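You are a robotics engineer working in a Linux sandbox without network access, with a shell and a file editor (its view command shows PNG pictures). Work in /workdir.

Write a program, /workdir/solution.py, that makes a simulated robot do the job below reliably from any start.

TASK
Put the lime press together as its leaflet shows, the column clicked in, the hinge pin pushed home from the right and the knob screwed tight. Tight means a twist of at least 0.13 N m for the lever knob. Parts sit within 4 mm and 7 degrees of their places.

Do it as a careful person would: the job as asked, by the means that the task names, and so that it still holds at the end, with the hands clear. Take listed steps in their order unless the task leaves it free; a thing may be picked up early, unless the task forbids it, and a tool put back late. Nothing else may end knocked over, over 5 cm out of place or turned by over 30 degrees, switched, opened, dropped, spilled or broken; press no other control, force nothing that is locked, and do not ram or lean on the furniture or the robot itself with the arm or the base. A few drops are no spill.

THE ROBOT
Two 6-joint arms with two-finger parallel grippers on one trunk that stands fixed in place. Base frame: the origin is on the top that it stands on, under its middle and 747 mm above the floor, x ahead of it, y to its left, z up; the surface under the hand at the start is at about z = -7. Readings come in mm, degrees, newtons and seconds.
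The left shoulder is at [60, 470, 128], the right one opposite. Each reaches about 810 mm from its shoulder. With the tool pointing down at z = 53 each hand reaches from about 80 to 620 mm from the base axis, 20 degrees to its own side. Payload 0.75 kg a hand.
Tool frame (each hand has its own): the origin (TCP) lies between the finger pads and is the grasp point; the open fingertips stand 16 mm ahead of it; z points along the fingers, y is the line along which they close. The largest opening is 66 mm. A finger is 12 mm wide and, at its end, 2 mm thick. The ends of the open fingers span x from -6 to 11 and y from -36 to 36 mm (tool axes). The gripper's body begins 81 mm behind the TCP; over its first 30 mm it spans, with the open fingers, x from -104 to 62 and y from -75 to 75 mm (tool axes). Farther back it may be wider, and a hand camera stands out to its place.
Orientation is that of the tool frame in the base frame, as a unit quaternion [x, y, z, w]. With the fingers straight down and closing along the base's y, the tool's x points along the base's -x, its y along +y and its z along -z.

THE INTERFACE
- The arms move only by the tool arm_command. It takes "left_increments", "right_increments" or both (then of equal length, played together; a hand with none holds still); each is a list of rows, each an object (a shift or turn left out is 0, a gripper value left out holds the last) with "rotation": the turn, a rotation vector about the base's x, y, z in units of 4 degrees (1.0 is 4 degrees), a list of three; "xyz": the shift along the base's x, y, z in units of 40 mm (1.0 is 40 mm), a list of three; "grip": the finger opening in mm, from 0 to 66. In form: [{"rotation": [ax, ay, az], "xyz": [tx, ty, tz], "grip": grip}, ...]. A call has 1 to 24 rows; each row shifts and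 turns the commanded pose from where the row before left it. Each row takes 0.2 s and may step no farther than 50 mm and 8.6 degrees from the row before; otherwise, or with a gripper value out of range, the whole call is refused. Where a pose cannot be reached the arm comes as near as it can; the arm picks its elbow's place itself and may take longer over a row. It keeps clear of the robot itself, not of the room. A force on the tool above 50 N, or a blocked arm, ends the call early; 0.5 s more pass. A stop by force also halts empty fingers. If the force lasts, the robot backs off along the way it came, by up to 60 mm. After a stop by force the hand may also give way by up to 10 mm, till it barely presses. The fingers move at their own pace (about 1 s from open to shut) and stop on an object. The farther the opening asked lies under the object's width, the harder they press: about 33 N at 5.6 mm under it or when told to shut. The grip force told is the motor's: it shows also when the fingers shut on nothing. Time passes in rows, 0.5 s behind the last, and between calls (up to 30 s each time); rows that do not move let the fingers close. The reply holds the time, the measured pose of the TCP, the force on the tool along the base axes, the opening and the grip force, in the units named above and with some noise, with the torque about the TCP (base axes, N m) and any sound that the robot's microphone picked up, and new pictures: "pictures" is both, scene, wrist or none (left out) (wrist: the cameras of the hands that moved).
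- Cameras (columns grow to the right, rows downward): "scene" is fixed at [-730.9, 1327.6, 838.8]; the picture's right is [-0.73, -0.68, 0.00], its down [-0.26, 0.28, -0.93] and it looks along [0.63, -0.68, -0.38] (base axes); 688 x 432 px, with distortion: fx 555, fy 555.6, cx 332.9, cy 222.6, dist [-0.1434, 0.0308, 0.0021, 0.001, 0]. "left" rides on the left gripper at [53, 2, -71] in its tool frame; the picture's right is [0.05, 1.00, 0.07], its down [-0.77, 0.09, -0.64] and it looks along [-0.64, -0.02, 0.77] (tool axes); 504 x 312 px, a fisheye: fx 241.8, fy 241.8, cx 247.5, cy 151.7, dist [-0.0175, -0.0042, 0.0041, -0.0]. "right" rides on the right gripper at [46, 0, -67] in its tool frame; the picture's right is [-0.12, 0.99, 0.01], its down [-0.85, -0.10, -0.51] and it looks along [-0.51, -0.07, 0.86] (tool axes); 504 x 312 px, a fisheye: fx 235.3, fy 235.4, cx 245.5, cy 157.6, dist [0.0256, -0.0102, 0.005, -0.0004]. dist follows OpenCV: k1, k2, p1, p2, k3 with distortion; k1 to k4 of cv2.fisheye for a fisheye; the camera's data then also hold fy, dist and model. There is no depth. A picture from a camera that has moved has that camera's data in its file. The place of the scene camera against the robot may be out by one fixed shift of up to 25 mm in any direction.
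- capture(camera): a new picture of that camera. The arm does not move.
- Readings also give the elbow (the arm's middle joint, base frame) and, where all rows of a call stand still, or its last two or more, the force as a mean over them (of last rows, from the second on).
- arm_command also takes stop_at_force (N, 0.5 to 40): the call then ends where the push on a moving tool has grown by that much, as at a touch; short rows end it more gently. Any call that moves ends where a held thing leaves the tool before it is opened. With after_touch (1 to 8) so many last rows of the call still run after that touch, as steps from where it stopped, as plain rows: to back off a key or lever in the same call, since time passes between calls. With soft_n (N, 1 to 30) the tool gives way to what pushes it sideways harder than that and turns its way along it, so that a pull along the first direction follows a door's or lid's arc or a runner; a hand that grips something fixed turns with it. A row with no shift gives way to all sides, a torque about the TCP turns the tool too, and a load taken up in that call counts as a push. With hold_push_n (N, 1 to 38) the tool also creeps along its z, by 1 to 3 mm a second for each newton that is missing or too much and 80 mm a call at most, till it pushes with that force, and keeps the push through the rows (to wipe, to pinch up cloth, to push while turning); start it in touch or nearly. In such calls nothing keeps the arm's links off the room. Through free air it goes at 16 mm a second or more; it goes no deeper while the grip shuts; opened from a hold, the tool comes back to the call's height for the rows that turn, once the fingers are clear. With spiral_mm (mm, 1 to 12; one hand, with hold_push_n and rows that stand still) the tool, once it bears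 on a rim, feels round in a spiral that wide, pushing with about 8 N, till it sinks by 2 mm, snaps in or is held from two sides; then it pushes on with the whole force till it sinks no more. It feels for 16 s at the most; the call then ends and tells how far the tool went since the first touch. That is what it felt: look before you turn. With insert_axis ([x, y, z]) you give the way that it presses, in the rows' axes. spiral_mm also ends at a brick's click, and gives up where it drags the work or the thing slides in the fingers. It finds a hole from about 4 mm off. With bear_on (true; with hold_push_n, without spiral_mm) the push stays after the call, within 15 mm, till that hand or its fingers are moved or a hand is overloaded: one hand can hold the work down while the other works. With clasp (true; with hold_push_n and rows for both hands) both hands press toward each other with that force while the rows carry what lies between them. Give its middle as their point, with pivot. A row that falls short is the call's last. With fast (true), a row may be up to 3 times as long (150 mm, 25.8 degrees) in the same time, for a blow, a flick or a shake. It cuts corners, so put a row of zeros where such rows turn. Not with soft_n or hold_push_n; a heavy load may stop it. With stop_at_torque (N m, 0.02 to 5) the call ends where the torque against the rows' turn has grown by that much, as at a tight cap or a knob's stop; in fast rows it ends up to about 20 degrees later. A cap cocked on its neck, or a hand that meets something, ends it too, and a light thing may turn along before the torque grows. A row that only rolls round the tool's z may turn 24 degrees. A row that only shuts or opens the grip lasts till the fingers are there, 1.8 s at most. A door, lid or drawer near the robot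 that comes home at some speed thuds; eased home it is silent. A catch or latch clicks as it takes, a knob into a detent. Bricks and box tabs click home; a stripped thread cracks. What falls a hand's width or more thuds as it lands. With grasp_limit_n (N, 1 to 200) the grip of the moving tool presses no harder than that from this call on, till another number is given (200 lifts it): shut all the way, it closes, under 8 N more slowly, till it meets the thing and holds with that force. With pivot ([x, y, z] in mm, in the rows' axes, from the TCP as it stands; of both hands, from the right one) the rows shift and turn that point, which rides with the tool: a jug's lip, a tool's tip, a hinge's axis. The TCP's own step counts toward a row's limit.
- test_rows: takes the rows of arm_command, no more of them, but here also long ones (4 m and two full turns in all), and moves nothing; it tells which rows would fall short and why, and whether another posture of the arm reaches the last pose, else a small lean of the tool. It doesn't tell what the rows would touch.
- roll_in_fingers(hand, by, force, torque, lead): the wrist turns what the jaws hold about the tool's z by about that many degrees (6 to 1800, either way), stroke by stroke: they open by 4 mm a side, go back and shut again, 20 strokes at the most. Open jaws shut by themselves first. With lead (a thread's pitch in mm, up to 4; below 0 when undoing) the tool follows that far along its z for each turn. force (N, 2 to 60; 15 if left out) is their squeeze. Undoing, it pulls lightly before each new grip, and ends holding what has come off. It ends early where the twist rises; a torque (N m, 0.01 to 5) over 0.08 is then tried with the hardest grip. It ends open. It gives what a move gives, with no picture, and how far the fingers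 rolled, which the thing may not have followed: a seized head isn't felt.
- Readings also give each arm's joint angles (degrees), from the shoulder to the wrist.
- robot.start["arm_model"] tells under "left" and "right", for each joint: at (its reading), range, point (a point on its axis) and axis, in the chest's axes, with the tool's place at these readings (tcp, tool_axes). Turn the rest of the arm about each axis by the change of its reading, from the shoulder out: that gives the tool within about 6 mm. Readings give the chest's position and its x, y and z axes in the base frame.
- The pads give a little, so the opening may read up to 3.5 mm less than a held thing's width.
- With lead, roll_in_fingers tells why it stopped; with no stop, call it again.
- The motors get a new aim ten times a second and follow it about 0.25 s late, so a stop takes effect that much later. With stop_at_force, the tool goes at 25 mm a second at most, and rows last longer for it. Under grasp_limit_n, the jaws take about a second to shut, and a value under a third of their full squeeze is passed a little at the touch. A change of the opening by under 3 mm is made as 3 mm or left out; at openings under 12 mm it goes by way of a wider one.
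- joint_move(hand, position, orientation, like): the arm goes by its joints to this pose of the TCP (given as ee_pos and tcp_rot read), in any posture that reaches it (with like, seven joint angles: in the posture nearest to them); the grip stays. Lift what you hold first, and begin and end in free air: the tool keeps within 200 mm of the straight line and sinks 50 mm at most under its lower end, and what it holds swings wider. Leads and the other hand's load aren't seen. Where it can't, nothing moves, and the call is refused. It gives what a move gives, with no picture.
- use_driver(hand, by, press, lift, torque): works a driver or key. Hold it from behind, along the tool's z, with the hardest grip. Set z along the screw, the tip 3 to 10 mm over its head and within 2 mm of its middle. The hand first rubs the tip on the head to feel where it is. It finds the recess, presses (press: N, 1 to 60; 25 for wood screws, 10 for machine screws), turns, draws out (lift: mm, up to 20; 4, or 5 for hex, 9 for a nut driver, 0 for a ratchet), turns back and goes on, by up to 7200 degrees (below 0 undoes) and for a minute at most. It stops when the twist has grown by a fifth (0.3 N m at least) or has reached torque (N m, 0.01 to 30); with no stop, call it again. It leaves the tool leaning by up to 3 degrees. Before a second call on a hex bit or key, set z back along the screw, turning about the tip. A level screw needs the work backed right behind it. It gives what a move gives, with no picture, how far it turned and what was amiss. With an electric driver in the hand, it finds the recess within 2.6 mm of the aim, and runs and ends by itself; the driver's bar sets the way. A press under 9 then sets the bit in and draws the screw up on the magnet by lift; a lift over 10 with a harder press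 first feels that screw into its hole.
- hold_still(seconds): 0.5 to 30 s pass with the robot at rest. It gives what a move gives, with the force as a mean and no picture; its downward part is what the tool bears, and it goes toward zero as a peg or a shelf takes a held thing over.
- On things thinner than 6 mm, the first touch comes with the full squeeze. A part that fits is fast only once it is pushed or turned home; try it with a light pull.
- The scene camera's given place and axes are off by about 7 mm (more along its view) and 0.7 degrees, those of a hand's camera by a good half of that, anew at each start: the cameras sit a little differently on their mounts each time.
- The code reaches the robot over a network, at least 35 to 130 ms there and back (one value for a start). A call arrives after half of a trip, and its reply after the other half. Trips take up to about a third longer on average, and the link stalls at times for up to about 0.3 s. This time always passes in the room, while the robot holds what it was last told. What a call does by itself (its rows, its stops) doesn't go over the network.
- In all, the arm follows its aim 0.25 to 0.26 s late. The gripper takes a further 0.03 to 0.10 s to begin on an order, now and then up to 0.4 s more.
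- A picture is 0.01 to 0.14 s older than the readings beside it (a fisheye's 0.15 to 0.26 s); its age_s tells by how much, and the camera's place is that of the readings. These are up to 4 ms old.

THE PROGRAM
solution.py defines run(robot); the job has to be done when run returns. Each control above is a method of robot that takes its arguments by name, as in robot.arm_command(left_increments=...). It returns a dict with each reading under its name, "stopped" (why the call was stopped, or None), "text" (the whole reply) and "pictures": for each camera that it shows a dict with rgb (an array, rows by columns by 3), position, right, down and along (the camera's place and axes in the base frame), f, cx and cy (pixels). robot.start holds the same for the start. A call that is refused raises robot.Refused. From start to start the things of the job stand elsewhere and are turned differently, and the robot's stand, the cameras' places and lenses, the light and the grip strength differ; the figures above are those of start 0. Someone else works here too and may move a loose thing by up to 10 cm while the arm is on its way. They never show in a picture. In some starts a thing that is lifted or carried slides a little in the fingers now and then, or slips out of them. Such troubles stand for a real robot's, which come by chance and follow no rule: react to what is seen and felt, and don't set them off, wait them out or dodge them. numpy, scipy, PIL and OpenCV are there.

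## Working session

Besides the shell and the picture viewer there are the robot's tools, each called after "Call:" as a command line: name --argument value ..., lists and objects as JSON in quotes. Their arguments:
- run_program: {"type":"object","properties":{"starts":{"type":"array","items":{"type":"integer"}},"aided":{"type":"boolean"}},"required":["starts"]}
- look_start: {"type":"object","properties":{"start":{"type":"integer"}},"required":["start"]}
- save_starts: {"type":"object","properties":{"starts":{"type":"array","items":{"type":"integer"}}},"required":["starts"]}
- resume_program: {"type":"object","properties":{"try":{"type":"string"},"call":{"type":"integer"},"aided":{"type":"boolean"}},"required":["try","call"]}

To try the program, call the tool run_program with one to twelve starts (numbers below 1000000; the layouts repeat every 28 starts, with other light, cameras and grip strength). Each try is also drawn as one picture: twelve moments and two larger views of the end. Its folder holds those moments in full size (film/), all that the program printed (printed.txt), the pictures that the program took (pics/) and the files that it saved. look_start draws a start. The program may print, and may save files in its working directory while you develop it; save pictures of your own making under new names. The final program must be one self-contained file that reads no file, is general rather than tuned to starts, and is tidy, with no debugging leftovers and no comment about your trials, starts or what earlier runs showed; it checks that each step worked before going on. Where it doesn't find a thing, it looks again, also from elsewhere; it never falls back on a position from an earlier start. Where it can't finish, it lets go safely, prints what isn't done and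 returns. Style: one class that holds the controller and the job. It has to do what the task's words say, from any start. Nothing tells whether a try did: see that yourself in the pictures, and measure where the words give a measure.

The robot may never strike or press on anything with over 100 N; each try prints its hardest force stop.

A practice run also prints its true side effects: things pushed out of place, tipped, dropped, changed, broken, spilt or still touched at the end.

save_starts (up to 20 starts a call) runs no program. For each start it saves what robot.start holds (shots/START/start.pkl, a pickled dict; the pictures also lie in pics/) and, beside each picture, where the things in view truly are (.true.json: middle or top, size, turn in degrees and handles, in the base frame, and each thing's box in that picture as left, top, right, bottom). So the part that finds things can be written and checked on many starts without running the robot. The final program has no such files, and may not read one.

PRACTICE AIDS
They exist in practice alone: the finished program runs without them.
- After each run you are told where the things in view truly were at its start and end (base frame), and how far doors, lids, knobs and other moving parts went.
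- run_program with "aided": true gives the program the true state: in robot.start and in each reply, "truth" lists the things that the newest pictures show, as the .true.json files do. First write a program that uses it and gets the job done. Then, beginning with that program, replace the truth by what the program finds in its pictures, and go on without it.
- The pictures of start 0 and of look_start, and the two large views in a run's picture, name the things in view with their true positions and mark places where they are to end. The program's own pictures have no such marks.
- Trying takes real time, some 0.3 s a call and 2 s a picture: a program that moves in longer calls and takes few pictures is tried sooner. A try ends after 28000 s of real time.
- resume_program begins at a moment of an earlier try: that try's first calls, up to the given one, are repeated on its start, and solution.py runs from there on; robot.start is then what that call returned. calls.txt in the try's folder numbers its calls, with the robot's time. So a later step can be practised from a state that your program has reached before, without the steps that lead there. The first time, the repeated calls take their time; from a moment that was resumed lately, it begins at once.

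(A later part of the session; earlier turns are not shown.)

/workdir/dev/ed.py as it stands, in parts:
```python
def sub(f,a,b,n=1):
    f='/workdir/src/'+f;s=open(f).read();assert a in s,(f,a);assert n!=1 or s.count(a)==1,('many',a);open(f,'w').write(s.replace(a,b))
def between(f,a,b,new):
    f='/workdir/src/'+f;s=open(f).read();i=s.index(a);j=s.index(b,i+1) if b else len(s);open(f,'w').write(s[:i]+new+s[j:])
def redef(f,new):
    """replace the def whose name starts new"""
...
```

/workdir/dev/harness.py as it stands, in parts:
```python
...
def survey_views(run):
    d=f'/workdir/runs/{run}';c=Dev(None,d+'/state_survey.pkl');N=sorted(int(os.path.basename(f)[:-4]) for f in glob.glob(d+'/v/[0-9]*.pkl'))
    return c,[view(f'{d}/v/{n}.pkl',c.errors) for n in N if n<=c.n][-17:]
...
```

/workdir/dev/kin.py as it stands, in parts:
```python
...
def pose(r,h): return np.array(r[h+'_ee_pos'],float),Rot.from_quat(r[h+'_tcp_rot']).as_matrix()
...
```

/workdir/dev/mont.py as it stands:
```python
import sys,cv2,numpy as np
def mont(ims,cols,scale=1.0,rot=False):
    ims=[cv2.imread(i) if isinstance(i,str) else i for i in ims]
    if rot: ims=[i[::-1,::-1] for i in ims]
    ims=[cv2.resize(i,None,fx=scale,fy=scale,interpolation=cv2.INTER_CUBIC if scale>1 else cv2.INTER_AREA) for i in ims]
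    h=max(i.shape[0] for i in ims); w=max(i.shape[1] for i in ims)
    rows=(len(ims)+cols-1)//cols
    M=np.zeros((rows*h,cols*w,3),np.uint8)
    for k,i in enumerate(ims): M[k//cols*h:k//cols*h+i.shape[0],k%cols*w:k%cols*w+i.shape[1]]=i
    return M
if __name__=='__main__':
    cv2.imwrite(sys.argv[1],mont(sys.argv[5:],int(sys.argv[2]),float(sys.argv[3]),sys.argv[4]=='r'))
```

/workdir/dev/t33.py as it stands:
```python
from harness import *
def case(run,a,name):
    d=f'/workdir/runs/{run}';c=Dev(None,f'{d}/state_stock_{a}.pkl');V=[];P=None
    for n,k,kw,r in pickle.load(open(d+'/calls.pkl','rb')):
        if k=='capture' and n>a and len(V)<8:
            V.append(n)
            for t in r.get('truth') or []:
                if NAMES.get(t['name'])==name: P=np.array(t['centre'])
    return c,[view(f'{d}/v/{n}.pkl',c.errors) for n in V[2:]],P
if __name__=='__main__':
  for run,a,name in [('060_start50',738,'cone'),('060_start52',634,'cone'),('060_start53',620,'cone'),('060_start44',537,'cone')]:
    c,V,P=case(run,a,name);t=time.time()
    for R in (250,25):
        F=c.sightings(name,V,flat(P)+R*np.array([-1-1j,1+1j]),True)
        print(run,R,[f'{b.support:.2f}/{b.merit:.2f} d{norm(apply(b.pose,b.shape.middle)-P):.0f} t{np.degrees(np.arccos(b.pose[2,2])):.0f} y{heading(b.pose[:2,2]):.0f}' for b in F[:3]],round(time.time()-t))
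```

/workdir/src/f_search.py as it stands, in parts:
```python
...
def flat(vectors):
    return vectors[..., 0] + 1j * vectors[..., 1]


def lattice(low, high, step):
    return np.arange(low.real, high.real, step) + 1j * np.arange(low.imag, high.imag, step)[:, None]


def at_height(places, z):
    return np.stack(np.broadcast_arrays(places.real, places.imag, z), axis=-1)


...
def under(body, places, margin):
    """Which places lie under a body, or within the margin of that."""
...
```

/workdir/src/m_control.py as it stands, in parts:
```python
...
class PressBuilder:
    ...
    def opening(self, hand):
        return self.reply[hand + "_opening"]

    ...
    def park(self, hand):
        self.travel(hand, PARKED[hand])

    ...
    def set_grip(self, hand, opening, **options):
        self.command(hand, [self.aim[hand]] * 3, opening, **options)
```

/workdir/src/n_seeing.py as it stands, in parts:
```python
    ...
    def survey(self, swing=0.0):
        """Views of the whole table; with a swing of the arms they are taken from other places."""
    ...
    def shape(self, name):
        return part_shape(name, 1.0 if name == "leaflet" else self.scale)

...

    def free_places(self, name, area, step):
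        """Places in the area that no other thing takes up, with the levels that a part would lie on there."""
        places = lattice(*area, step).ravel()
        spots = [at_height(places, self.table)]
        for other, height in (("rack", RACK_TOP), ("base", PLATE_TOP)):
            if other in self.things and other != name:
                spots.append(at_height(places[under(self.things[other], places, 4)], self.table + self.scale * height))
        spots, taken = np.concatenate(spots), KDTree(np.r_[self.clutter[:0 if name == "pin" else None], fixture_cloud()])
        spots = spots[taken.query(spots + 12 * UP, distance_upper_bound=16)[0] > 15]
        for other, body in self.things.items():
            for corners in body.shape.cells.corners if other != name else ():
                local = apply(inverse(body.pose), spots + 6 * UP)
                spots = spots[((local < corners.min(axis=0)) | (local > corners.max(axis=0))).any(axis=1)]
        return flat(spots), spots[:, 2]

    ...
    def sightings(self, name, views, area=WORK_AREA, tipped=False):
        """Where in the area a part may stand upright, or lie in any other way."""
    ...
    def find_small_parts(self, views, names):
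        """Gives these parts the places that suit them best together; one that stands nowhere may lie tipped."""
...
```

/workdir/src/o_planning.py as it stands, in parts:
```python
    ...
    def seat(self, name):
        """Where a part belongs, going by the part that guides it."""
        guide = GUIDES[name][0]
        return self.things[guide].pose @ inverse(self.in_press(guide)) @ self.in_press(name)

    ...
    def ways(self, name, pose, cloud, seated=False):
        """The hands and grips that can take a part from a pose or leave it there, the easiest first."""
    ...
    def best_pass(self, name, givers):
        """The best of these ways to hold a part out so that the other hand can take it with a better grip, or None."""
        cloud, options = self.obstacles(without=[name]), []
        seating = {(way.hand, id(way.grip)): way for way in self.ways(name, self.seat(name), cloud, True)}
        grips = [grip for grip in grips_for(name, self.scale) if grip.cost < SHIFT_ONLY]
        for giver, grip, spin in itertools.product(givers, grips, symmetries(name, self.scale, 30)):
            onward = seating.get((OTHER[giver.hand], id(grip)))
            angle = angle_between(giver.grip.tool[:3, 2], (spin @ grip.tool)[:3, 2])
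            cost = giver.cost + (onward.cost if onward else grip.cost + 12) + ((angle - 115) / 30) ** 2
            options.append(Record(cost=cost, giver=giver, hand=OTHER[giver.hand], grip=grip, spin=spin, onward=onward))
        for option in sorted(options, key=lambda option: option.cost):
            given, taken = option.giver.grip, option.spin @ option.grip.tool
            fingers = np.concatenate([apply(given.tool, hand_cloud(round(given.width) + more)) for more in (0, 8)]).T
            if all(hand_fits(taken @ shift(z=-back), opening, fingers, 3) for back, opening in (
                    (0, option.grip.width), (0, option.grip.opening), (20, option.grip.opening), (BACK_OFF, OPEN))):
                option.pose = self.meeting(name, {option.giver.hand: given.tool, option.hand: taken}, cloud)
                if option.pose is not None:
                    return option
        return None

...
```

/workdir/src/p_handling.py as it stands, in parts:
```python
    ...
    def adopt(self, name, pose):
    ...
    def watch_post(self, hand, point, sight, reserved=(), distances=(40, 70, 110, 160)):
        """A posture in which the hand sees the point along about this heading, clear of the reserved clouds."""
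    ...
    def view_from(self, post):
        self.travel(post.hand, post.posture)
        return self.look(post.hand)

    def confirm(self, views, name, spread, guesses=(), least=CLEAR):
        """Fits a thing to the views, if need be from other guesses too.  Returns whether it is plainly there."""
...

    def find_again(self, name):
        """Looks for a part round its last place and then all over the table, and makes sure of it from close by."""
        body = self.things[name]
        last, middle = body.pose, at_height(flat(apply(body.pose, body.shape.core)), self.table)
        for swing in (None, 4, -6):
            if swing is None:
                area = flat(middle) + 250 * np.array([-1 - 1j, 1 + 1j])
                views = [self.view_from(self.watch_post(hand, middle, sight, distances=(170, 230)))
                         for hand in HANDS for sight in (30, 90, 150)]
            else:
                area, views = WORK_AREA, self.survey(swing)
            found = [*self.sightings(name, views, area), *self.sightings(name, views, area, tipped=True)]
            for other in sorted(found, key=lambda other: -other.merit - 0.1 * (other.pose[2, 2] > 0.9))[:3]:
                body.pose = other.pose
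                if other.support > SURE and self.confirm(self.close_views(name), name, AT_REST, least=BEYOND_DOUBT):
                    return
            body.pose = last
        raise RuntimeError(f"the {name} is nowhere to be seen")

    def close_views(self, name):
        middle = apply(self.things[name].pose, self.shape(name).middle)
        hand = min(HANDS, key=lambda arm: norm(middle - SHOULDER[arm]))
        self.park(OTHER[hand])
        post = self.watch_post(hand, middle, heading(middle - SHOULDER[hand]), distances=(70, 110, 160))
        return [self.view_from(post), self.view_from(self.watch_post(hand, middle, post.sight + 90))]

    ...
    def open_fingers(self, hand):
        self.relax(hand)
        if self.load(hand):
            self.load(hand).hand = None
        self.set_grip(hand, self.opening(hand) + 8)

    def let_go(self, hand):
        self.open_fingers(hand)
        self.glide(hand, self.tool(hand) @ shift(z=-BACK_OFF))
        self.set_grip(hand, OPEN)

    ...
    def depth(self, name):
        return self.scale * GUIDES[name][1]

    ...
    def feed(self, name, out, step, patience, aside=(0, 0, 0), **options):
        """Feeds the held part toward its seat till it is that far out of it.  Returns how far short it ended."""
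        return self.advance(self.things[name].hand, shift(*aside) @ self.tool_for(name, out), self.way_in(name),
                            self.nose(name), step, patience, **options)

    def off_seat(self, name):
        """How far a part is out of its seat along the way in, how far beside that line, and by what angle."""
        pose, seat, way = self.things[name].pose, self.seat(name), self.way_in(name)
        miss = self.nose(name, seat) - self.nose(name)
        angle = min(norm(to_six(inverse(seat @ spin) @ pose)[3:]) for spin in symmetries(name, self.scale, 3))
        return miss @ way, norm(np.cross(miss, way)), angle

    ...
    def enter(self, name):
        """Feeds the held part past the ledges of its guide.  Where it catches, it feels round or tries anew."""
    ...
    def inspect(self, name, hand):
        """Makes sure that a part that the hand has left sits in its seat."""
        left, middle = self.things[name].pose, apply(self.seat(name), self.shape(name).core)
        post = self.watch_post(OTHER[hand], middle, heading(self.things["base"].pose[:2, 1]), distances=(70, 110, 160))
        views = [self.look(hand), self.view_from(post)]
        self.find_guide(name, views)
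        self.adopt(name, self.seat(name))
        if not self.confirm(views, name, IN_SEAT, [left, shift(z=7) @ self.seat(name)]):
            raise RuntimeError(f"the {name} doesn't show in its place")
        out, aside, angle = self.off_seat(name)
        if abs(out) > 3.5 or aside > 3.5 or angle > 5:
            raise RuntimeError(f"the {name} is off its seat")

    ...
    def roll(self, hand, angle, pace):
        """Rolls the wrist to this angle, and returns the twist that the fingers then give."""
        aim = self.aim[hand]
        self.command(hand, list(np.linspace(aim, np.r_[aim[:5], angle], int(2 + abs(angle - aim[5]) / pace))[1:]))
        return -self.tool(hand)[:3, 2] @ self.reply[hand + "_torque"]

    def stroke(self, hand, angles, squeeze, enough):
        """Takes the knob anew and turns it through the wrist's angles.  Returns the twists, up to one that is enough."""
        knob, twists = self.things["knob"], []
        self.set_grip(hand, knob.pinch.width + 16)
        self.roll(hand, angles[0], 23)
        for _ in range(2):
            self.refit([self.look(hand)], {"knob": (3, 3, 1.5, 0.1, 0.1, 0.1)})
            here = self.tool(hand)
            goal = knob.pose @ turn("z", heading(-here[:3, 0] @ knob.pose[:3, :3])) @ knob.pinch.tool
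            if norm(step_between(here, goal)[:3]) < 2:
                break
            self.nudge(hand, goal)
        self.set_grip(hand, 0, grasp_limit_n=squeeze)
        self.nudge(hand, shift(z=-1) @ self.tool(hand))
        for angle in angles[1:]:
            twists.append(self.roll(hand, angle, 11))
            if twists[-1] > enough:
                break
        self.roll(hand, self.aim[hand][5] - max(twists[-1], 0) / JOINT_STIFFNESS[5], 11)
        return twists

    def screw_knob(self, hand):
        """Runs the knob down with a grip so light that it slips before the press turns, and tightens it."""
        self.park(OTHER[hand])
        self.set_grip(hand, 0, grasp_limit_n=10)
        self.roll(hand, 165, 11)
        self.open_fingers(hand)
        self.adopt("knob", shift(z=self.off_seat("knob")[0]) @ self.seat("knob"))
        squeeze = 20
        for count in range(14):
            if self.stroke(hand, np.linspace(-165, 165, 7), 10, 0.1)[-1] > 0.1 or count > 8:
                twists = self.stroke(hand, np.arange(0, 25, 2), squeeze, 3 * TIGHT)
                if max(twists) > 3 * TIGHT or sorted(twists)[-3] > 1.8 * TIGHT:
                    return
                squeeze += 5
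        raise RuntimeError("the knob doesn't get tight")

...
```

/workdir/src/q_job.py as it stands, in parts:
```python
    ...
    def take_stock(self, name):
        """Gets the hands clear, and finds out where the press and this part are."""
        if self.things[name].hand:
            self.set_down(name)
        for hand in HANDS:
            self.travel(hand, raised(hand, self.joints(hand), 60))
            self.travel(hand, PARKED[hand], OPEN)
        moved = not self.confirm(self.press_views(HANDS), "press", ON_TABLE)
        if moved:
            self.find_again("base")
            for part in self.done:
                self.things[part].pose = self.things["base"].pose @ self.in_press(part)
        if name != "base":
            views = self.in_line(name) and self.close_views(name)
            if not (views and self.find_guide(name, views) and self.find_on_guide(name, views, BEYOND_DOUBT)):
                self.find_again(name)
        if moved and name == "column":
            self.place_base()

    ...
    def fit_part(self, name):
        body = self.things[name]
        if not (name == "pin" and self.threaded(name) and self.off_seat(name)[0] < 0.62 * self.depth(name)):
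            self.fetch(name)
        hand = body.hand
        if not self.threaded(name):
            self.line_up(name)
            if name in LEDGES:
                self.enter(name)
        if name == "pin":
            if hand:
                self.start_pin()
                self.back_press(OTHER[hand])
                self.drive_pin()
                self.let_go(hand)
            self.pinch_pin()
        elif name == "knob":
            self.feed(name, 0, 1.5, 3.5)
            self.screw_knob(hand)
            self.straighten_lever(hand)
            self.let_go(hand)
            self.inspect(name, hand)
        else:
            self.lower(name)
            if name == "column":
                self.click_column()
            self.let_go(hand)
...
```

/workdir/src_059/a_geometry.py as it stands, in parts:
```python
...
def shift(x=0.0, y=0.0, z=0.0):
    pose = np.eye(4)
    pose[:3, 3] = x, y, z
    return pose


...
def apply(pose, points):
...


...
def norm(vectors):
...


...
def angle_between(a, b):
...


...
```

```bash
cd /workdir/dev && cat ed.py && cat harness.py && cat build.py && cat t36.py && cat t8.py && cat sm lg
```

```text
def sub(f,a,b,n=1):
    f='/workdir/src/'+f;s=open(f).read();assert a in s,(f,a);assert n!=1 or s.count(a)==1,('many',a);open(f,'w').write(s.replace(a,b))
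def between(f,a,b,new):
    f='/workdir/src/'+f;s=open(f).read();i=s.index(a);j=s.index(b,i+1) if b else len(s);open(f,'w').write(s[:i]+new+s[j:])
def redef(f,new):
    """replace the def whose name starts new"""
    import re
    new=new.strip('\n');head=re.search(r'^( *)def (\w+)\(',new,re.M);ind=head.group(1)
    f='/workdir/src/'+f;L=open(f).read().split('\n');i=next(k for k,l in enumerate(L) if l.startswith(head.group(0)))
    j=next((k for k in range(i+1,len(L)) if L[k].strip() and len(L[k])-len(L[k].lstrip())<=len(ind)),len(L))
    while not L[j-1].strip(): j-=1
    open(f,'w').write('\n'.join(L[:i]+new.split('\n')+L[j:]))
"""Development wrapper: counts calls, logs them, saves states and fits."""
import lib,traceback
from lib import *
BUDGET=[1500]
class Spy:
    def __init__(s,r,n=0): s.r=r;s.start=r.start;s.Refused=r.Refused;s.n=n;s.log=[];s.truth={}
    def __getattr__(s,k):
        def f(**kw):
            if len(s.log)>=BUDGET[0] or os.path.exists('/workdir/dev/STOP'): raise KeyError('budget')
            rep=getattr(s.r,k)(**kw);s.n+=1;s.log.append((s.n,k,kw,{a:b for a,b in rep.items() if a not in('pictures','text') and (a!='truth' or k=='capture')}))
            for t in rep.get('truth') or []: s.truth[NAMES.get(t['name'],t['name'])]=t
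            if rep.get('stopped'): say(s.n,'STOPPED',rep['stopped'])
            if rep.get('heard'): say(s.n,'HEARD',rep['heard'])
            return rep
        return f
_out=None
def say(*a):
    global _out
    if _out is None: _out=open('log.txt','a')
    print(*[np.round(x,2) if isinstance(x,(float,np.ndarray)) else x for x in a],file=_out,flush=True)
def raw(v): return Record(**{**{k:x for k,x in vars(v).items() if k not in('image','clear')},'rgb':os.getcwd()+f'/v/{v.n}.png'})
class Dev(PressBuilder):
    def __init__(s,robot,state=None):
        if robot: os.makedirs('v',exist_ok=True);lib.print=lambda *a:(say(s.robot.n,'!!',*a))
        if state is None: super().__init__(Spy(robot))
        else: s.restore(pickle.load(open(state,'rb')) if isinstance(state,str) else state);s.robot=Spy(robot,s.n) if robot else None;s.reply=robot.start if robot else s.last
    def state(s):
        d={k:x for k,x in vars(s).items() if k not in('robot','reply','things','shots','fitted','quiet')}
        d['things']={n:Record(**{**vars(b),'shape':None}) for n,b in s.things.items()};d['n']=s.robot.n;d['truth']=s.robot.truth;d['last']={a:b for a,b in s.reply.items() if a not in('pictures','truth')};return pickle.loads(pickle.dumps(d))
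    def restore(s,d):
        s.failed_grips=[];s.posts=[];s.clicked="column" in d["done"];vars(s).update(d)
        for n,b in s.things.items(): b.shape=s.shape(n)
    def save(s,tag): pickle.dump(s.state(),open(f'state_{tag}.pkl','wb'));say('==',tag,'call',s.robot.n,'t',s.reply['time'],'cpu',round(time.process_time()))
    def look(s,h):
        v=super().look(h);v.n=s.robot.n;cv2.imwrite(f'v/{v.n}.png',v.rgb[...,::-1]);pickle.dump(raw(v),open(f'v/{v.n}.pkl','wb'));return v
    def measure(s,views,spreads,*a,**k):
        keep=lib.fit;got=[];lib.fit=lambda *x:got.extend(keep(*x))
        try: B=super().measure(views,spreads,*a,**k)
        finally: lib.fit=keep
        if s.robot:
            s.shots.append((views,spreads,a,B,got))
            if not s.quiet: s.note(s.state(),*s.shots.pop())
        return B
    shots=[];quiet=False
    def note(s,st,views,spreads,a,B,got,tag=''):
        f=f'v/m{s.robot.n:04d}'
        while os.path.exists(f+'.pkl'): f+='b'
        pickle.dump((st,[raw(v) for v in views],spreads,a,[b.pose for b in B]+[v.pose for v in got]),open(f+'.pkl','wb'))
        ch=lambda n,b:to_six(inverse(b.about)@b.pose@inverse(st['things']['base' if n=='press' else n].pose)@b.about).round(1)
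        say(s.robot.n,'m'+tag,*[f'{n} s{b.support:.2f}/{b.seen:.0f} {ch(n,b)}' for n,b in zip(spreads,B)])
    def confirm(s,views,name,*a,**k):
        if not s.robot: return super().confirm(views,name,*a,**k)
        st=s.state();s.quiet=True;s.shots=[]
        try: r=super().confirm(views,name,*a,**k)
        finally: s.quiet=False
        P=s.things['base' if name=='press' else name].pose
        s.note(st,*max(s.shots,key=lambda x:x[3][0].support+np.allclose(x[3][0].pose,P)),str(len(s.shots))+('' if r else 'NO'));s.shots=[];return r
    def advance(s,hand,goal,*a,**k):
        n=s.robot.n;r=super().advance(hand,goal,*a,**k);e=step_between(s.tool(hand),goal);say(s.robot.n,f'adv {r:.1f} n{s.robot.n-n}',e[:3].round(1),f'r{norm(e[3:]):.1f} F',np.round(s.reply[hand+'_force']).astype(int));return r
    def set_grip(s,hand,*a,**k):
        r=super().set_grip(hand,*a,**k);a[0]<1 and say(s.robot.n,'grip',s.opening(hand),s.reply[hand+'_gripper_force']);return r
    def explore(s):
        super().explore();say('scale',s.scale,'table',s.table,*[f'{n[:3]}{b.support*100:.0f}' for n,b in s.things.items()]);s.save('survey')
    def site_for_press(s):
        r=super().site_for_press();say('site',r.path[-1][:2,3],heading(r.path[-1][:2,0]),r.blocking,len(r.path),r.cost);return r
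    def grasp(s,n,w,*a):
        say(s.robot.n,'# grasp',n,w.hand,f'c{w.cost:.1f}',to_six(w.grip.tool).round());s.save(f'{s.robot.n}');super().grasp(n,w,*a)
    def fit_part(s,n): s.save(f'{n}_{s.robot.n}');super().fit_part(n);say(s.robot.n,'## fitted',n,s.robot.n)
    def line_up(s,n): s.save(f'{n}_taken_{s.robot.n}');super().line_up(n);s.save(f'{n}_lined_{s.robot.n}')
    def take_stock(s,n): s.save(f'stock_{s.robot.n}');super().take_stock(n)
    def drive_pin(s):
        h=s.things['pin'].hand;o=OTHER[h];k=len(s.robot.log);way=s.way_in('pin');f=s.reply;B=s.things['base'].pose
        say(s.robot.n,'drive',np.array(s.off_seat('pin')),'lever',(step_between(B@s.in_press('pin'),s.seat('pin'))[:3]@B[:3,:3]).round(1))
        try: super().drive_pin()
        finally:
            R=[r for n,_,kw,r in s.robot.log[k:]];w=lambda r,a:(np.array(r[a+'_ee_pos'])-f[a+'_ee_pos'])@way
            say(s.robot.n,'drove',*[f"{w(r,h)-w(r,o):.0f}/{-way@r[h+'_force']:.0f},{way@r[o+'_force']:.0f}" for r in R[:-10][::-max(3,len(R)//12)][::-1]],f'b{w(R[-2],o):.0f}')
    def stroke(s,*a): r=super().stroke(*a);say(s.robot.n,'stroke',np.array(r));return r
def guarded(c,f):
    try: f()
    except Exception: say('!! CRASH','\n'.join(l[:160] for l in traceback.format_exc(-4).split('\n')[1:] if l.strip(' ^~')))
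    c.save('end');pickle.dump(c.robot.log,open('calls.pkl','wb'))
def view(v,e):
    if isinstance(v,str): v=pickle.load(open(v,'rb'))
    if isinstance(v.rgb,str): v.rgb=cv2.imread(v.rgb)[...,::-1].copy()
    return prepare(v,e)
def shot(path):
    st,V,spreads,a,poses=pickle.load(open(path,'rb'));c=Dev(None,st);return c,[view(v,c.errors) for v in V],spreads,a,poses
def survey_views(run):
    d=f'/workdir/runs/{run}';c=Dev(None,d+'/state_survey.pkl');N=sorted(int(os.path.basename(f)[:-4]) for f in glob.glob(d+'/v/[0-9]*.pkl'))
    return c,[view(f'{d}/v/{n}.pkl',c.errors) for n in N if n<=c.n][-17:]
def begin(robot):
    """the saved state among those named in dev/arg that suits the moment resumed"""
    best=None
    for pat in open('/workdir/dev/arg').read().split():
        for f in glob.glob('/workdir/runs/'+pat):
            x=pickle.load(open(f,'rb'));st=x if isinstance(x,dict) else x[0]
            e=sum(norm(np.subtract(st['last'][h+'_ee_pos'],robot.start[h+'_ee_pos'])) for h in HANDS)+abs(st['last']['time']-robot.start['time'])/50-len(f)/1e4
            if best is None or e<best[0]: best=e,f,x,st
    e,f,x,st=best;BUDGET[0]=min(BUDGET[0],400);c=Dev(robot,st);c.robot.truth=st['truth'];say('from',f[14:],e)
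    if not isinstance(x,dict):
        for k,p in zip(x[2],x[4]): c.adopt(k,p)
    return c
import glob,re
s=''.join(open(f).read() for f in sorted(glob.glob('/workdir/src/*.py')))
s=s.replace('self.fitted = fit(','fit(')
open('/workdir/solution.py','w').write(s)
compile(s,'solution.py','exec')
print(len(s.splitlines()),'lines;',sum(len(l)>120 for l in s.splitlines()),'long')
from t33 import *
for d in sorted(glob.glob('/workdir/runs/060*'))[int(sys.argv[1])::2]:
    for l in open(d+'/log.txt'):
        w=l.split()
        if 'TIPPED' in l:
            name=w[3];c,V,P=case(d[14:],int(w[0]),name)
            if P is None: print(d[-2:],name,'no truth');continue
            V=[v for i,v in enumerate(V) if not i or norm(v.pose[:3,3]-V[i-1].pose[:3,3])>5];t=time.time();m=flat(apply(c.things[name].pose,c.shape(name).core));A=m+250*np.array([-1-1j,1+1j])
            F=sorted([*c.sightings(name,V,A),*c.sightings(name,V,A,True)],key=lambda b:-b.merit)
            print(d[-2:],name,len(V),f'mv{abs(m-flat(P)):.0f}',*[f'{b.support:.2f}/{b.merit:.2f} d{norm(apply(b.pose,b.shape.middle)-P):.0f} t{np.degrees(np.arccos(b.pose[2,2])):.0f} |' for b in F[:4]],round(time.time()-t),flush=True)
from lib import *
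from mock import Mock
for k in map(int,sys.argv[1:]):
    c=PressBuilder(Mock(k));V=[prepare(v,c.errors) for v in survey_of(k)];T=truth_of(k);t=time.time()
    c.calibrate_on(V);t1=time.time();c.find_surroundings(V);t2=time.time();c.find_small_parts(V,(*ROUND,"pin"));s=c.scale
    off=step_between(true_pose('base',T['base'],s),c.things['base'].pose)[:3];o=f'{k} z{c.table-T["base"]["foot_top_z"][0]:.0f} s{100*(s-T["base"]["size"][1]/160):.1f} lea{c.things["leaflet"].support*100:.0f} rac{c.things["rack"].support*100:.0f} t{t1-t:.0f}+{t2-t1:.0f}+{time.time()-t2:.0f} cl{len(c.clutter)//3} ymin{c.clutter[:,1].min(initial=999):.0f} '
    for n,b in c.things.items():
        if n in T:
            e=step_between(true_pose(n,T[n],s),b.pose)-np.r_[off,0,0,0];o+=f"{n[:3]} {b.support*100:.0f} e{norm(e[:3]):.0f}"+('' if n in ROUND or abs(wrap(2*e[5]))<4 else f' y{e[5]:.0f}')+(f' tilt{angle_between(b.pose[:3,2],UP):.0f}/{T[n]["tilt"]}' if angle_between(b.pose[:3,2],UP)>3 or T[n]['tilt']>3 else '')+'|'
    print(o,flush=True)
#!/bin/bash
# summary of runs
for d in /workdir/runs/${1}*; do echo "$(basename $d): $(grep -E '^scale|^site|!!|## fitted|STOPPED|HEARD|== end' $d/log.txt | sed 's/^[0-9]* ## fitted \(...\)[a-z]* /\1/;s/Trying again, as//;s/STOPPED stopped in row [0-9]* (\(.\)[a-z]* hand):/STOP\1/;s/; the commanded.*//;s/ and bears again.*//;s/  */ /g;s/\[ /[/g;s/\(\.[0-9]\)[0-9]/\1/g' | cut -c1-${2:-110} | tr '\n' '|')"; done
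#!/bin/bash
# lg RUN [from to]
d=$(ls -d /workdir/runs/${1} /workdir/runs/${1}* 2>/dev/null | if [ -d "/workdir/runs/${1}" ] && [ -n "$1" ]; then head -1; else tail -1; fi)
sed 's/  */ /g;s/\[ /[/g;s/ \]/]/g;s/np.float64//g;s/-0\. /0 /g;s/-0\.\]/0]/g;s/\([0-9]\)\. /\1 /g;s/\([0-9]\)\.\]/\1]/g;s/\([[ -]\)0\./\1./g' $d/log.txt | awk -v a=${2:-0} -v b=${3:-99999} '{if ($1 ~ /^[0-9]+$/) n=$1; if (n+0>=a && n+0<=b && ($1!="==" || $2=="end")) print}' | head -${H:-70}
```

```bash
cd /workdir/dev && cat > e1.py <<'EOF'
from ed import *
# 1 knob
sub('p_handling.py','''        if abs(out) > 3.5 or aside > 3.5 or angle > 5:
''','''        if abs(out) > 4.5 if name == "knob" else abs(out) > 3.5 or aside > 3.5 or angle > 5:
''')
redef('p_handling.py','''
    def screw_knob(self, hand):
        """Runs the knob down with a grip so light that it slips before the press turns, and tightens it."""
        self.open_fingers(hand)
        self.adopt("knob", shift(z=self.off_seat("knob")[0]) @ self.seat("knob"))
        squeeze = 20
        for count in range(14):
            if self.stroke(hand, np.linspace(-165, 165, 7), 10, 0.1)[-1] > 0.1 or count > 8:
                twists = self.stroke(hand, np.arange(0, 25, 2), squeeze, 3 * TIGHT)
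                if max(twists) > 3 * TIGHT or sorted(twists)[-3] > 1.8 * TIGHT:
                    return
                squeeze += 5
        raise RuntimeError("the knob doesn't get tight")
''')
sub('p_handling.py','''    def screw_knob(self, hand):
''','''    def start_knob(self, hand):
        """Sets the knob on its stud, and gives it the first turn, which makes it stay there."""
        self.feed("knob", 0, 1.5, 3.5)
        self.park(OTHER[hand])
        self.set_grip(hand, 0, grasp_limit_n=10)
        self.roll(hand, 165, 11)

    def screw_knob(self, hand):
''')
sub('q_job.py','''                self.enter(name)
''','''                self.enter(name)
            if name == "knob":
                self.start_knob(hand)
''')
sub('q_job.py','''            self.feed(name, 0, 1.5, 3.5)
''','')
sub('p_handling.py','''        self.set_grip(hand, 0, grasp_limit_n=squeeze)
''','''        self.set_grip(hand, 0, grasp_limit_n=squeeze)
        if self.opening(hand) < knob.pinch.width / 2:
            self.let_go(hand)
            raise RuntimeError("the knob has come off its stud")
''')
# 2
redef('p_handling.py','''
    def in_line(self, name, leeway=0):
        """Whether a part is on its way into its seat."""
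        out, aside, _ = self.off_seat(name)
        beside = max(aside - 15, -12 - out, out - self.depth(name) - 30)
        return GUIDES[name][0] in self.done and beside < leeway
''')
sub('q_job.py','self.in_line(name) and self.close_views(name)','self.in_line(name, 45) and self.close_views(name)')
# 3
sub('o_planning.py','''        seating = {(way.hand, id(way.grip)): way for way in self.ways(name, self.seat(name), cloud, True)}
''','''        # How the round knob lies in the fingers hardly shows, so the table has to set it upright.
        seating = [] if name == "knob" else self.ways(name, self.seat(name), cloud, True)
        seating = {(way.hand, id(way.grip)): way for way in seating}
''')
EOF
PYTHONPATH=. python e1.py; cat t33.py; ./sm 060 90
```

```text
from harness import *
def case(run,a,name):
    d=f'/workdir/runs/{run}';c=Dev(None,f'{d}/state_stock_{a}.pkl');V=[];P=None
    for n,k,kw,r in pickle.load(open(d+'/calls.pkl','rb')):
        if k=='capture' and n>a and len(V)<8:
            V.append(n)
            for t in r.get('truth') or []:
                if NAMES.get(t['name'])==name: P=np.array(t['centre'])
    return c,[view(f'{d}/v/{n}.pkl',c.errors) for n in V[2:]],P
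if __name__=='__main__':
  for run,a,name in [('060_start50',738,'cone'),('060_start52',634,'cone'),('060_start53',620,'cone'),('060_start44',537,'cone')]:
    c,V,P=case(run,a,name);t=time.time()
    for R in (250,25):
        F=c.sightings(name,V,flat(P)+R*np.array([-1-1j,1+1j]),True)
        print(run,R,[f'{b.support:.2f}/{b.merit:.2f} d{norm(apply(b.pose,b.shape.middle)-P):.0f} t{np.degrees(np.arccos(b.pose[2,2])):.0f} y{heading(b.pose[:2,2]):.0f}' for b in F[:3]],round(time.time()-t))
060_start44: !! victims ['column', 'cone', 'spring', 'lever']|scale 0.9 table -6.8 bas50 hol66 hea62 lea60 rac64 col70 lev60 cup58 fun51 con65 spr49 pin|site [130.8 -151.0] 130.1 [] 27 24.4|157 !! TIPPED column 70 [-0.9 0.4 0.1]|157 !! test.|269 HEARD snap|col274|cup328|hol436|fun517|537 !! TIPPED cone 50 [-0.6 0.7 0.3]|537 !! test.|673 !! the cone is nowhere to be seen.|con805|823 !! TIPPED spring 40 [-0.6 -0.7 0.2]|823 !! test.|942 !! the spring is off its seat.|spr984|hea1097|1114 !! TIPPED lever 90 [0.3 -1. 0.1]|1114 !! test.|lev1209|pin1407|kno1636|1636 !! The lime press is put together.|== end call 1638 t 2352.3 cpu 209|
060_start45: !! victims ['lever', 'holder', 'head', 'funnel']|scale 1.0 table -4.1 bas54 hol69 hea66 lea75 rac69 col70 lev61 cup66 fun59 con75 spr48 pin|site [286.5 1.8] -87.4 [] 10 19.9|145 HEARD snap|col208|cup259|274 STOPr the held thing left the tool|274 !! the holder has slipped out of the fingers.|hol397|416 !! TIPPED funnel 80 [0.8 -0.6 -0. ]|416 !! test.|fun534|con591|spr700|718 !! TIPPED head 60 [0.4 0.9 0.3]|718 !! test.|hea828|846 !! TIPPED lever 60 [-0.2 0.9 0.3]|846 !! test.|lev967|pin1088|1310 !! the knob is off its seat.|1344 STOPr the held thing left the tool|1344 !! the knob has slipped out of the fingers.|1494 !! the knob is nowhere to be seen.|1639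 !! the knob is nowhere to be seen.|1777 !! the knob is nowhere to be seen.|1915 !! Giving up, as the knob is nowhere to be seen. Not fitted: knob|== end call 1916 t 2887.3 cpu 192|
060_start46: !! victims ['lever', 'head', 'funnel', 'spring']|scale 1.0 table -0.1 bas55 hol70 hea63 lea74 rac68 col66 lev61 cup64 fun56 con74 spr52 pin|site [323.8 -21.5] -81.1 [] 9 17.3|152 HEARD snap|col157|cup210|hol306|324 !! TIPPED funnel 80 [-0.9 0.4 -0. ]|324 !! test.|fun498|con555|572 !! TIPPED spring 40 [-0.9 -0.2 0.3]|572 !! test.|spr702|720 !! TIPPED head 60 [0.1 -0.9 0.3]|720 !! test.|hea832|852 !! TIPPED lever 90 [-0.1 -1. 0.2]|852 !! test.|lev974|pin1090|kno1311|1311 !! The lime press is put together.|== end call 1313 t 1864.2 cpu 140|
060_start47: !! victims ['column', 'funnel', 'head', 'cup']|scale 1.0 table -1.7 bas45 hol69 hea64 lea71 rac67 col69 lev58 cup60 fun56 con58 spr39 pin|site [285.4 20.2] -109.1 ['knob'] 15 28.0|161 !! TIPPED column 70 [-1. 0.2 0.1]|161 !! test.|196 !! no hand can turn the column over.|309 !! the column isn't where it was.|375 HEARD thud|379 !! the column hasn't stayed where it was put.|416 !! no hand can turn the column over.|450 !! Giving up, as no hand can turn the column over. Not fitted: column, cup, holder, fu|== end call 451 t 816.4 cpu 187|
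060_start48: !! victims ['head', 'lever', 'cup', 'cone']|scale 0.9 table 0.7 bas69 hol70 hea59 lea72 rac66 col62 lev62 cup60 fun50 con73 spr45 pin6|site [320.2 -50.6 ] 175.4 ['knob'] 13 24.9|73 STOPr the held thing left the tool|73 !! the knob has slipped out of the fingers.|240 HEARD snap|col245|264 !! TIPPED cup 90 [-0.7 -0.6 0.3]|264 !! test.|cup435|hol525|fun582|con638|spr722|740 !! TIPPED head 60 [0.3 -0.9 0.3]|740 !! test.|hea868|885 !! TIPPED lever 90 [0.1 1. 0.3]|885 !! test.|lev1000|1033 !! the pin isn't where it was.|pin1221|1351 HEARD thud|1352 HEARD thud, thud, thud, thud|1704 !! the knob doesn't get tight.|1853 !! the knob is nowhere to be seen.|1987 !! the knob is nowhere to be seen.|!! CRASH File "/workdir/dev/harness.py", line 35, in look|== end call 2100 t 2971.1 cpu 250|
060_start49: !! victims ['column', 'funnel', 'lever', 'holder']|scale 0.9 table -5.0 bas49 hol69 hea61 lea68 rac69 col66 lev61 cup64 fun57 con70 spr65 pin|site [365.0 -36.3] -80.4 ['holder'] 22 29.4|190 !! TIPPED column 60 [-1. 0. 0.1]|190 !! test.|376 !! the column is nowhere to be seen.|561 !! no hand can turn the column over.|752 !! the column is nowhere to be seen.|943 !! the column is nowhere to be seen.|1134 !! Giving up, as the column is nowhere to be seen. Not fitted: column, cup, holder, f|== end call 1135 t 2154.3 cpu 777|
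060_start50: !! victims ['cone', 'funnel', 'column', 'holder']|scale 1.0 table -5.7 bas66 hol64 hea63 lea64 rac64 col69 lev56 cup54 fun49 con72 spr45 pin|site [211.3 15.0] -56.7 ['knob'] 17 18.9|168 !! TIPPED column 70 [-0.9 -0.4 0.2]|168 !! test.|267 HEARD snap|col272|cup326|344 !! TIPPED holder 80 [0.1 1. 0.2]|344 !! test.|460 STOPr it sank|hol504|522 !! TIPPED funnel 70 [0.5 0.8 0.2]|522 !! test.|582 !! the funnel hasn't come along.|673 !! the funnel is off its seat.|fun715|738 !! TIPPED cone 60 [-0.6 0.7 0.2]|738 !! test.|873 !! the cone is nowhere to be seen.|1010 !! the cone is nowhere to be seen.|1145 !! the cone is nowhere to be seen.|1286 !! the cone is nowhere to be seen.|1427 !! Giving up, as the cone is nowhere to be seen. Not fitted: cone, spring, head, leve|== end call 1427 t 2216.7 cpu 201|
060_start51: !! victims ['cone', 'knob', 'lever', 'pin']|scale 0.9 table -1.7 bas68 hol70 hea64 lea72 rac67 col65 lev60 cup57 fun55 con78 spr52 pin|site [321.4 16.0] -78.7 [] 11 20.7|155 HEARD snap|col160|cup212|hol302|fun363|385 !! TIPPED cone 90 [-0.2 1. 0.2]|385 !! test.|con499|spr587|hea689|704 !! the fingers have missed the lever.|756 !! TIPPED lever 90 [0.2 1. 0.1]|756 !! test.|lev876|894 !! TIPPED pin 90 [0.8 -0.4 0.3]|894 !! test.|pin1104|1108 !! the knob isn't where it was.|1160 !! TIPPED knob 70 [0.9 0.3 0.3]|1160 !! test.|1397 !! the knob catches on the lever.|1654 !! the knob catches on the lever.|1914 !! the knob catches on the lever.|!! CRASH File "SRC", line 1359, in advance|== end call 2100 t 2726.6 cpu 196|
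060_start52: !! victims ['head', 'column', 'cone', 'cup']|scale 1.0 table -1.6 bas69 hol67 hea61 lea72 rac65 col59 lev56 cup52 fun45 con72 spr43 pin|site [365.4 -73.7] 165.6 [] 19 25.5|131 !! TIPPED column 70 [-0.9 -0.3 0.2]|131 !! test.|285 HEARD snap|col290|307 !! TIPPED cup 60 [-0.5 0.8 0.3]|307 !! test.|cup392|469 STOPr it sank|hol519|523 !! the funnel isn't where it was.|fun617|634 !! TIPPED cone 60 [-0.6 0.7 0.3]|634 !! test.|795 !! the cone is nowhere to be seen.|948 !! the cone is nowhere to be seen.|1108 !! the cone is nowhere to be seen.|1261 !! the cone is nowhere to be seen.|1415 !! Giving up, as the cone is nowhere to be seen. Not fitted: cone, spring, head, leve|== end call 1416 t 2261.3 cpu 276|
060_start53: !! victims ['head', 'cone', 'holder', 'funnel']|scale 1.0 table -2.6 bas48 hol67 hea67 lea78 rac67 col72 lev54 cup61 fun52 con71 spr53 pin|site [256.4 -56.4] -56.4 [] 16 30.1|203 HEARD snap|col210|cup262|281 !! TIPPED holder 50 [0.1 -1. 0.1]|281 !! test.|hol432|450 !! TIPPED funnel 60 [-0.7 0.6 0.3]|450 !! test.|508 !! the funnel hasn't come along.|fun601|620 !! TIPPED cone 70 [-0.6 -0.8 0.3]|620 !! test.|781 !! the cone is nowhere to be seen.|955 !! the cone is nowhere to be seen.|1112 !! the cone is nowhere to be seen.|1274 !! the cone is nowhere to be seen.|1437 !! Giving up, as the cone is nowhere to be seen. Not fitted: cone, spring, head, leve|== end call 1437 t 2281.2 cpu 214|
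```

```bash
cd /workdir/dev && cat > e2.py <<'EOF'
from ed import *
redef('p_handling.py','''
    def find_again(self, name):
        """Looks for a part round its last place and then all over the table, and makes sure of it from close by."""
        body = self.things[name]
        last, place = body.pose, flat(apply(body.pose, body.shape.core))

        def promise(other):
            return other.merit + 0.1 * (other.pose[2, 2] > 0.98) - abs(flat(other.pose[:3, 3]) - place) / 2500

        for swing in (0, 4, -6):
            area = WORK_AREA if swing else place + 250 * np.array([-1 - 1j, 1 + 1j])
            views = self.survey(swing) if swing else self.views_round(at_height(place, self.table))
            found = [other for tipped in (False, True) for other in self.sightings(name, views, area, tipped)]
            for other in sorted((other for other in found if other.support > SURE), key=promise)[:-4:-1]:
                body.pose, spread = other.pose, AT_REST if other.pose[2, 2] > 0.98 else LOOSE
                if self.confirm(self.close_views(name), name, spread, least=BEYOND_DOUBT):
                    return
            body.pose = last
        raise RuntimeError(f"the {name} is nowhere to be seen")
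''')
sub('p_handling.py','''    def close_views(self, name):
''','''    def views_round(self, point):
        views = []
        for hand in HANDS:
            self.park(OTHER[hand])
            posts = [self.watch_post(hand, point, sight, distances=(170, 230)) for sight in (30, 90, 150)]
            views += [self.view_from(post) for post in {tuple(post.posture): post for post in posts}.values()]
        return views

    def close_views(self, name):
''')
between('n_seeing.py','    def free_places','        spots, taken =','''    def free_places(self, name, area, step):
        """Places in the area that no other thing takes up, with the levels that a part would lie on there."""
        places = lattice(*area, step).ravel()
        spots = [at_height(places, self.table)]
        across_blocks = [("rack", 25), ("rack", 40)] if name == "column" else []
        for other, height in (("rack", RACK_TOP), ("base", PLATE_TOP), *across_blocks):
            if other in self.things and other != name:
                spots.append(at_height(places[under(self.things[other], places, 4)], self.table + self.scale * height))
''')
EOF
PYTHONPATH=. python e2.py; cat lib.py | head -30; cat > t37.py <<'EOF'
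from t33 import *
for run,a,name in [('060_start47',161,'column'),('060_start49',190,'column'),('060_start52',131,'column'),('060_start47',379,'column'),('060_start44',157,'column'),('060_start50',168,'column')][int(sys.argv[1])::2]:
    c,V,P=case(run,a,name)
    V=[v for i,v in enumerate(V) if not i or norm(v.pose[:3,3]-V[i-1].pose[:3,3])>5];t=time.time();m=flat(apply(c.things[name].pose,c.shape(name).core));A=m+250*np.array([-1-1j,1+1j])
    F=sorted([*c.sightings(name,V,A),*c.sightings(name,V,A,True)],key=lambda b:-b.merit)
    print(run[-2:],name,len(V),P,f'mv{abs(m-flat(P)):.0f}',*[f'{b.support:.2f}/{b.merit:.2f} d{norm(apply(b.pose,b.shape.middle)-P):.0f} t{np.degrees(np.arccos(b.pose[2,2])):.0f} |' for b in F[:4]],round(time.time()-t),flush=True)
EOF
(python t37.py 0 & python t37.py 1; wait)
```

```text
import pickle,sys,glob,time,os
sys.path.insert(0,'/workdir/dev')
os.environ.setdefault('OPENBLAS_NUM_THREADS','1')
import linecache
_src=''.join(open(_f).read() for _f in sorted(glob.glob('/workdir/src/*.py')));linecache.cache['SRC']=(len(_src),None,_src.splitlines(True),'SRC');exec(compile(_src,'SRC','exec'))
from mont import mont
np.set_printoptions(precision=2,suppress=True,linewidth=200)
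NAMES={'lime press base':'base','steel juice cup':'cup','funnel holder':'holder','press funnel':'funnel','strainer cone':'cone','return spring':'spring','press head':'head','press lever':'lever','hinge pin':'pin','press column':'column','lever knob':'knob','press parts rack':'rack'}
def rawview(s,pose):
    p=s['pic'];img=channels(p['rgb'])
    dark=(cv2.GaussianBlur(p['rgb'].max(2),(0,0),2)<62).astype(np.uint8)&(img[...,1]<img[...,0]*1.2+3);dark=cv2.morphologyEx(dark,cv2.MORPH_OPEN,np.ones((5,5)));n,lab,st,_=cv2.connectedComponentsWithStats(dark)
    bad=np.isin(lab,[i for i in range(1,n) if st[i,4]>3000]);bad[[0,-1]]=1;bad[:,[0,-1]]=1
    return Record(hand=s['cam'],lens=lens_of(p),pose=pose,image=img,rgb=p['rgb'],clear=1-cv2.dilate(bad.astype(np.uint8),np.ones((9,9))),grain=5.,tag=s['tag'])
def load11():
    S=sum([pickle.load(open(f'/workdir/runs/{d}/log.pkl','rb'))['shots'] for d in ['005_start11','006_start11']],[])
    C=pickle.load(open('/workdir/dev/cal11.pkl','rb'))[0][0][1]
    return S,[rawview(s,c) for s,c in zip(S,C)]
def overlay(v,bodies,centre=None,half=None,n=480,blockers=(),draw=True):
    if centre is None: x0=y0=0;k=n/504;size=(n,int(312*k))
    else:
        c=project(v,np.array(centre,float));h=half*v.lens.focal[0]/norm(centre-v.pose[:3,3]);x0,y0=c-h;k=n/(2*h);size=(n,n)
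    im=cv2.warpAffine(np.ascontiguousarray(v.rgb[...,::-1]),np.array([[k,0,-k*x0],[0,k,-k*y0]]),size,flags=cv2.INTER_CUBIC)
    for i,b in enumerate(bodies if draw else []):
        e=visible_edges(v,b,[*bodies,*blockers])
        for s in (e.spots-[x0,y0])*k: cv2.circle(im,(int(s[0]*16),int(s[1]*16)),14,[(255,0,255),(0,0,255),(255,255,0),(0,255,255),(255,80,0)][i%5],-1,cv2.LINE_AA,4)
    return np.ascontiguousarray(im[::-1,::-1])
def plane(v,F,xr,yr,k=6,grid=10):
    x=np.arange(xr[0],xr[1],1/k);y=np.arange(yr[1],yr[0],-1/k);W=apply(F,np.stack(np.broadcast_arrays(x[None],y[:,None],0),-1))
    im=sample(np.ascontiguousarray(v.rgb[...,::-1]),project(v,W),cv2.INTER_CUBIC)
    for gx in range(int(np.ceil(xr[0]/grid))*grid,xr[1],grid):
49 column 6 [353. 196.  42.] mv6 0.71/1.00 d4 t90 | 0.63/0.92 d6 t90 | 0.61/0.90 d18 t90 | 0.61/0.88 d29 t90 | 10
47 column 6 [407. 138.  49.] mv31 0.49/0.76 d145 t89 | 0.48/0.73 d146 t91 | 0.37/0.61 d36 t93 | 0.37/0.61 d34 t88 | 10
47 column 6 [407. 138.  49.] mv442 0.51/0.83 d479 t88 | 0.51/0.83 d479 t92 | 0.50/0.82 d483 t88 | 0.43/0.77 d480 t90 | 7
52 column 6 [449. 195.  15.] mv53 0.42/0.64 d224 t91 | 0.40/0.60 d94 t90 | 0.39/0.59 d97 t89 | 0.35/0.57 d228 t91 | 9
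50 column 5 [521. 186.   4.] mv114 0.75/1.10 d7 t90 | 0.69/1.02 d5 t90 | 0.63/0.91 d23 t91 | 0.63/0.91 d6 t90 | 7
44 column 6 [472.  80.  12.] mv47 0.72/1.04 d1 t90 | 0.68/1.00 d3 t90 | 0.47/0.73 d90 t92 | 0.45/0.72 d82 t89 | 9
```

```bash
cd /workdir/dev && grep -n "def survey_of" -A12 lib.py && grep -n "def truth_of" -A8 lib.py && grep -n "views_round\|start_knob\|across_blocks" ../src/*.py && ls ../runs | sed 's/_start.*//' | uniq -c | tr '\n' ' '
```

```text
58:def survey_of(k): return pickle.load(open(f'/workdir/runs/011_start{k}/survey.pkl','rb'))[0]
59-def true_pose(n,t,s):
60-    z=t['foot_top_z'][0];P=shift(*t['centre'][:2],z)
61-    if n=='pin': return P@turn('z',t['yaw']+180)@shift(-9.15*s)
62-    if n=='leaflet': return P@turn('z',t['yaw']+90)@shift(-t['size'][1]/2)
63-    return P@turn('z',t['yaw']-90)@shift(-s*dict(base=50,holder=45.6,head=42.5,lever=72.8).get(n,0))
64-def cal_of(k,f='cal12.pkl'):
65-    V=survey_of(k);e,z,L=pickle.load(open('/workdir/dev/'+f,'rb'))[k][:3]
66-    sights=[finger_sight([v for v in V if v.hand==h]) for h in HANDS]
67-    for v in V: prepare(v,e)
68-    return V,e,sights,[Record(a=V[i],b=V[j],one=a,two=b) for i,j,a,b in L]
69-def true_world(k):
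70-    from mock import Mock
45:def truth_of(k):
46-    T={}
47-    for f in glob.glob(f'/workdir/shots/{k}/pics/*.true.json'):
48-        for t in json.load(open(f))['things']: T[NAMES.get(t['name'],t['name'])]=t
49-    return T
50-def true11():
51-    S,V=load11();o,MT=pickle.load(open('/workdir/dev/cal11.pkl','rb'));o=o[0][0]
52-    for s,v in zip(S,V):
53-        i=12*HANDS.index(v.hand);v.clear=clear_of_fingers(v.lens,MT[v.hand]@from_six(o[i+6:i+12]),s['read'][v.hand+'_opening'],v.rgb.shape)
../src/n_seeing.py:32:        across_blocks = [("rack", 25), ("rack", 40)] if name == "column" else []
../src/n_seeing.py:33:        for other, height in (("rack", RACK_TOP), ("base", PLATE_TOP), *across_blocks):
../src/p_handling.py:112:            views = self.survey(swing) if swing else self.views_round(at_height(place, self.table))
../src/p_handling.py:121:    def views_round(self, point):
../src/p_handling.py:539:    def start_knob(self, hand):
../src/q_job.py:128:                self.start_knob(hand)
      1 002       1 004       1 005       1 006       1 007       1 008       1 009       2 010      12 011       1 012       1 013       1 014       1 015       1 016       1 017       1 018       1 019       1 020       1 021       1 022       1 023       1 024       1 025       1 026       1 027       1 028       1 029       1 030       1 031       1 032       1 033       1 034       1 035       1 036       4 037       1 038       1 039       6 040       6 041       1 042       1 043       1 044       8 045       1 046       1 047       1 048       1 049       1 050       1 051       1 052       1 053       1 054       1 055       1 056       1 057       1 058      10 059      10 060 
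```

```bash
cd /workdir/dev && cat > t38.py <<'EOF'
from harness import *
for d in sorted(glob.glob('/workdir/runs/059*')+glob.glob('/workdir/runs/060*'))[int(sys.argv[1])::2]:
    c,V=survey_views(d[14:]);names=[*ROUND,'pin'];old={n:c.things.pop(n) for n in names};t=time.time()
    c.find_small_parts(V,names)
    print(d[-2:],*[f"{n[:3]} {old[n].support*100:.0f}>"+(f"{c.things[n].support*100:.0f} d{norm(c.things[n].pose[:3,3]-old[n].pose[:3,3]):.0f} t{angle_between(c.things[n].pose[:3,2],UP):.0f}|" if n in c.things else 'NONE|') for n in names],round(time.time()-t),flush=True)
EOF
(python t38.py 0 & python t38.py 1; wait)
```

```text
28 cup 60>60 d0 t1| fun 56>56 d0 t1| con 70>70 d0 t1| spr 57>57 d0 t0| kno 84>84 d0 t0| pin 61>61 d0 t2| 8
30 cup 55>55 d0 t2| fun 55>55 d0 t1| con 69>70 d0 t0| spr 36>36 d0 t0| kno 83>83 d0 t0| pin 67>67 d0 t8| 9
33 cup 53>53 d0 t1| fun 51>51 d0 t1| con 69>69 d0 t0| spr 50>50 d0 t1| kno 81>81 d0 t0| pin 71>71 d0 t7| 9
31 cup 58>58 d0 t1| fun 48>49 d0 t48| con 74>74 d0 t0| spr 54>54 d0 t0| kno 84>84 d0 t0| pin 70>70 d0 t7| 18
35 cup 65>65 d0 t0| fun 52>52 d0 t1| con 67>67 d0 t0| spr 50>50 d0 t1| kno 84>84 d0 t0| pin 70>70 d0 t2| 7
34 cup 59>59 d0 t1| fun 46>46 d0 t1| con 62>62 d0 t1| spr 49>49 d0 t1| kno 83>83 d0 t0| pin 60>60 d0 t10| 7
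38 cup 52>52 d0 t0| fun 55>55 d0 t2| con 57>57 d0 t0| spr 49>49 d0 t1| kno 82>82 d0 t0| pin 70>70 d0 t9| 9
36 cup 56>56 d0 t1| fun 53>52 d0 t1| con 73>73 d0 t0| spr 59>59 d0 t1| kno 83>83 d0 t0| pin 71>71 d0 t6| 7
43 cup 59>59 d0 t1| fun 56>56 d0 t1| con 66>66 d0 t0| spr 50>50 d0 t1| kno 82>82 d0 t0| pin 71>71 d0 t10| 6
41 cup 57>57 d0 t0| fun 48>48 d0 t1| con 79>79 d0 t1| spr 47>47 d0 t1| kno 83>83 d0 t0| pin 66>66 d0 t5| 9
45 cup 66>66 d0 t0| fun 59>59 d0 t0| con 75>75 d0 t1| spr 48>48 d0 t0| kno 83>83 d0 t0| pin 71>71 d0 t2| 8
44 cup 58>58 d0 t1| fun 51>51 d0 t1| con 65>65 d0 t0| spr 49>49 d0 t0| kno 84>84 d0 t0| pin 69>69 d0 t11| 8
47 cup 60>60 d0 t0| fun 56>56 d0 t1| con 58>58 d0 t0| spr 39>39 d0 t0| kno 83>83 d0 t0| pin 66>66 d0 t9| 9
49 cup 64>64 d0 t0| fun 57>57 d0 t1| con 70>70 d0 t0| spr 65>65 d0 t1| kno 83>83 d0 t0| pin 69>69 d0 t4| 7
46 cup 64>64 d0 t1| fun 56>56 d0 t1| con 74>74 d0 t1| spr 52>52 d0 t1| kno 84>84 d0 t0| pin 70>70 d0 t2| 8
51 cup 57>57 d0 t1| fun 55>55 d0 t1| con 78>78 d0 t1| spr 52>52 d0 t1| kno 84>84 d0 t0| pin 70>70 d0 t2| 9
48 cup 60>60 d0 t1| fun 50>50 d0 t1| con 73>73 d0 t1| spr 45>45 d0 t1| kno 82>82 d0 t0| pin 69>69 d0 t12| 10
53 cup 61>61 d0 t0| fun 52>52 d0 t1| con 71>71 d0 t0| spr 53>53 d0 t0| kno 83>83 d0 t0| pin 63>63 d0 t1| 11
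50 cup 54>54 d0 t1| fun 49>49 d0 t1| con 72>72 d0 t1| spr 45>45 d0 t1| kno 83>83 d0 t0| pin 58>58 d0 t1| 9
52 cup 52>52 d0 t1| fun 45>44 d0 t1| con 72>72 d0 t0| spr 43>43 d0 t1| kno 83>83 d0 t0| pin 71>71 d0 t3| 10
```

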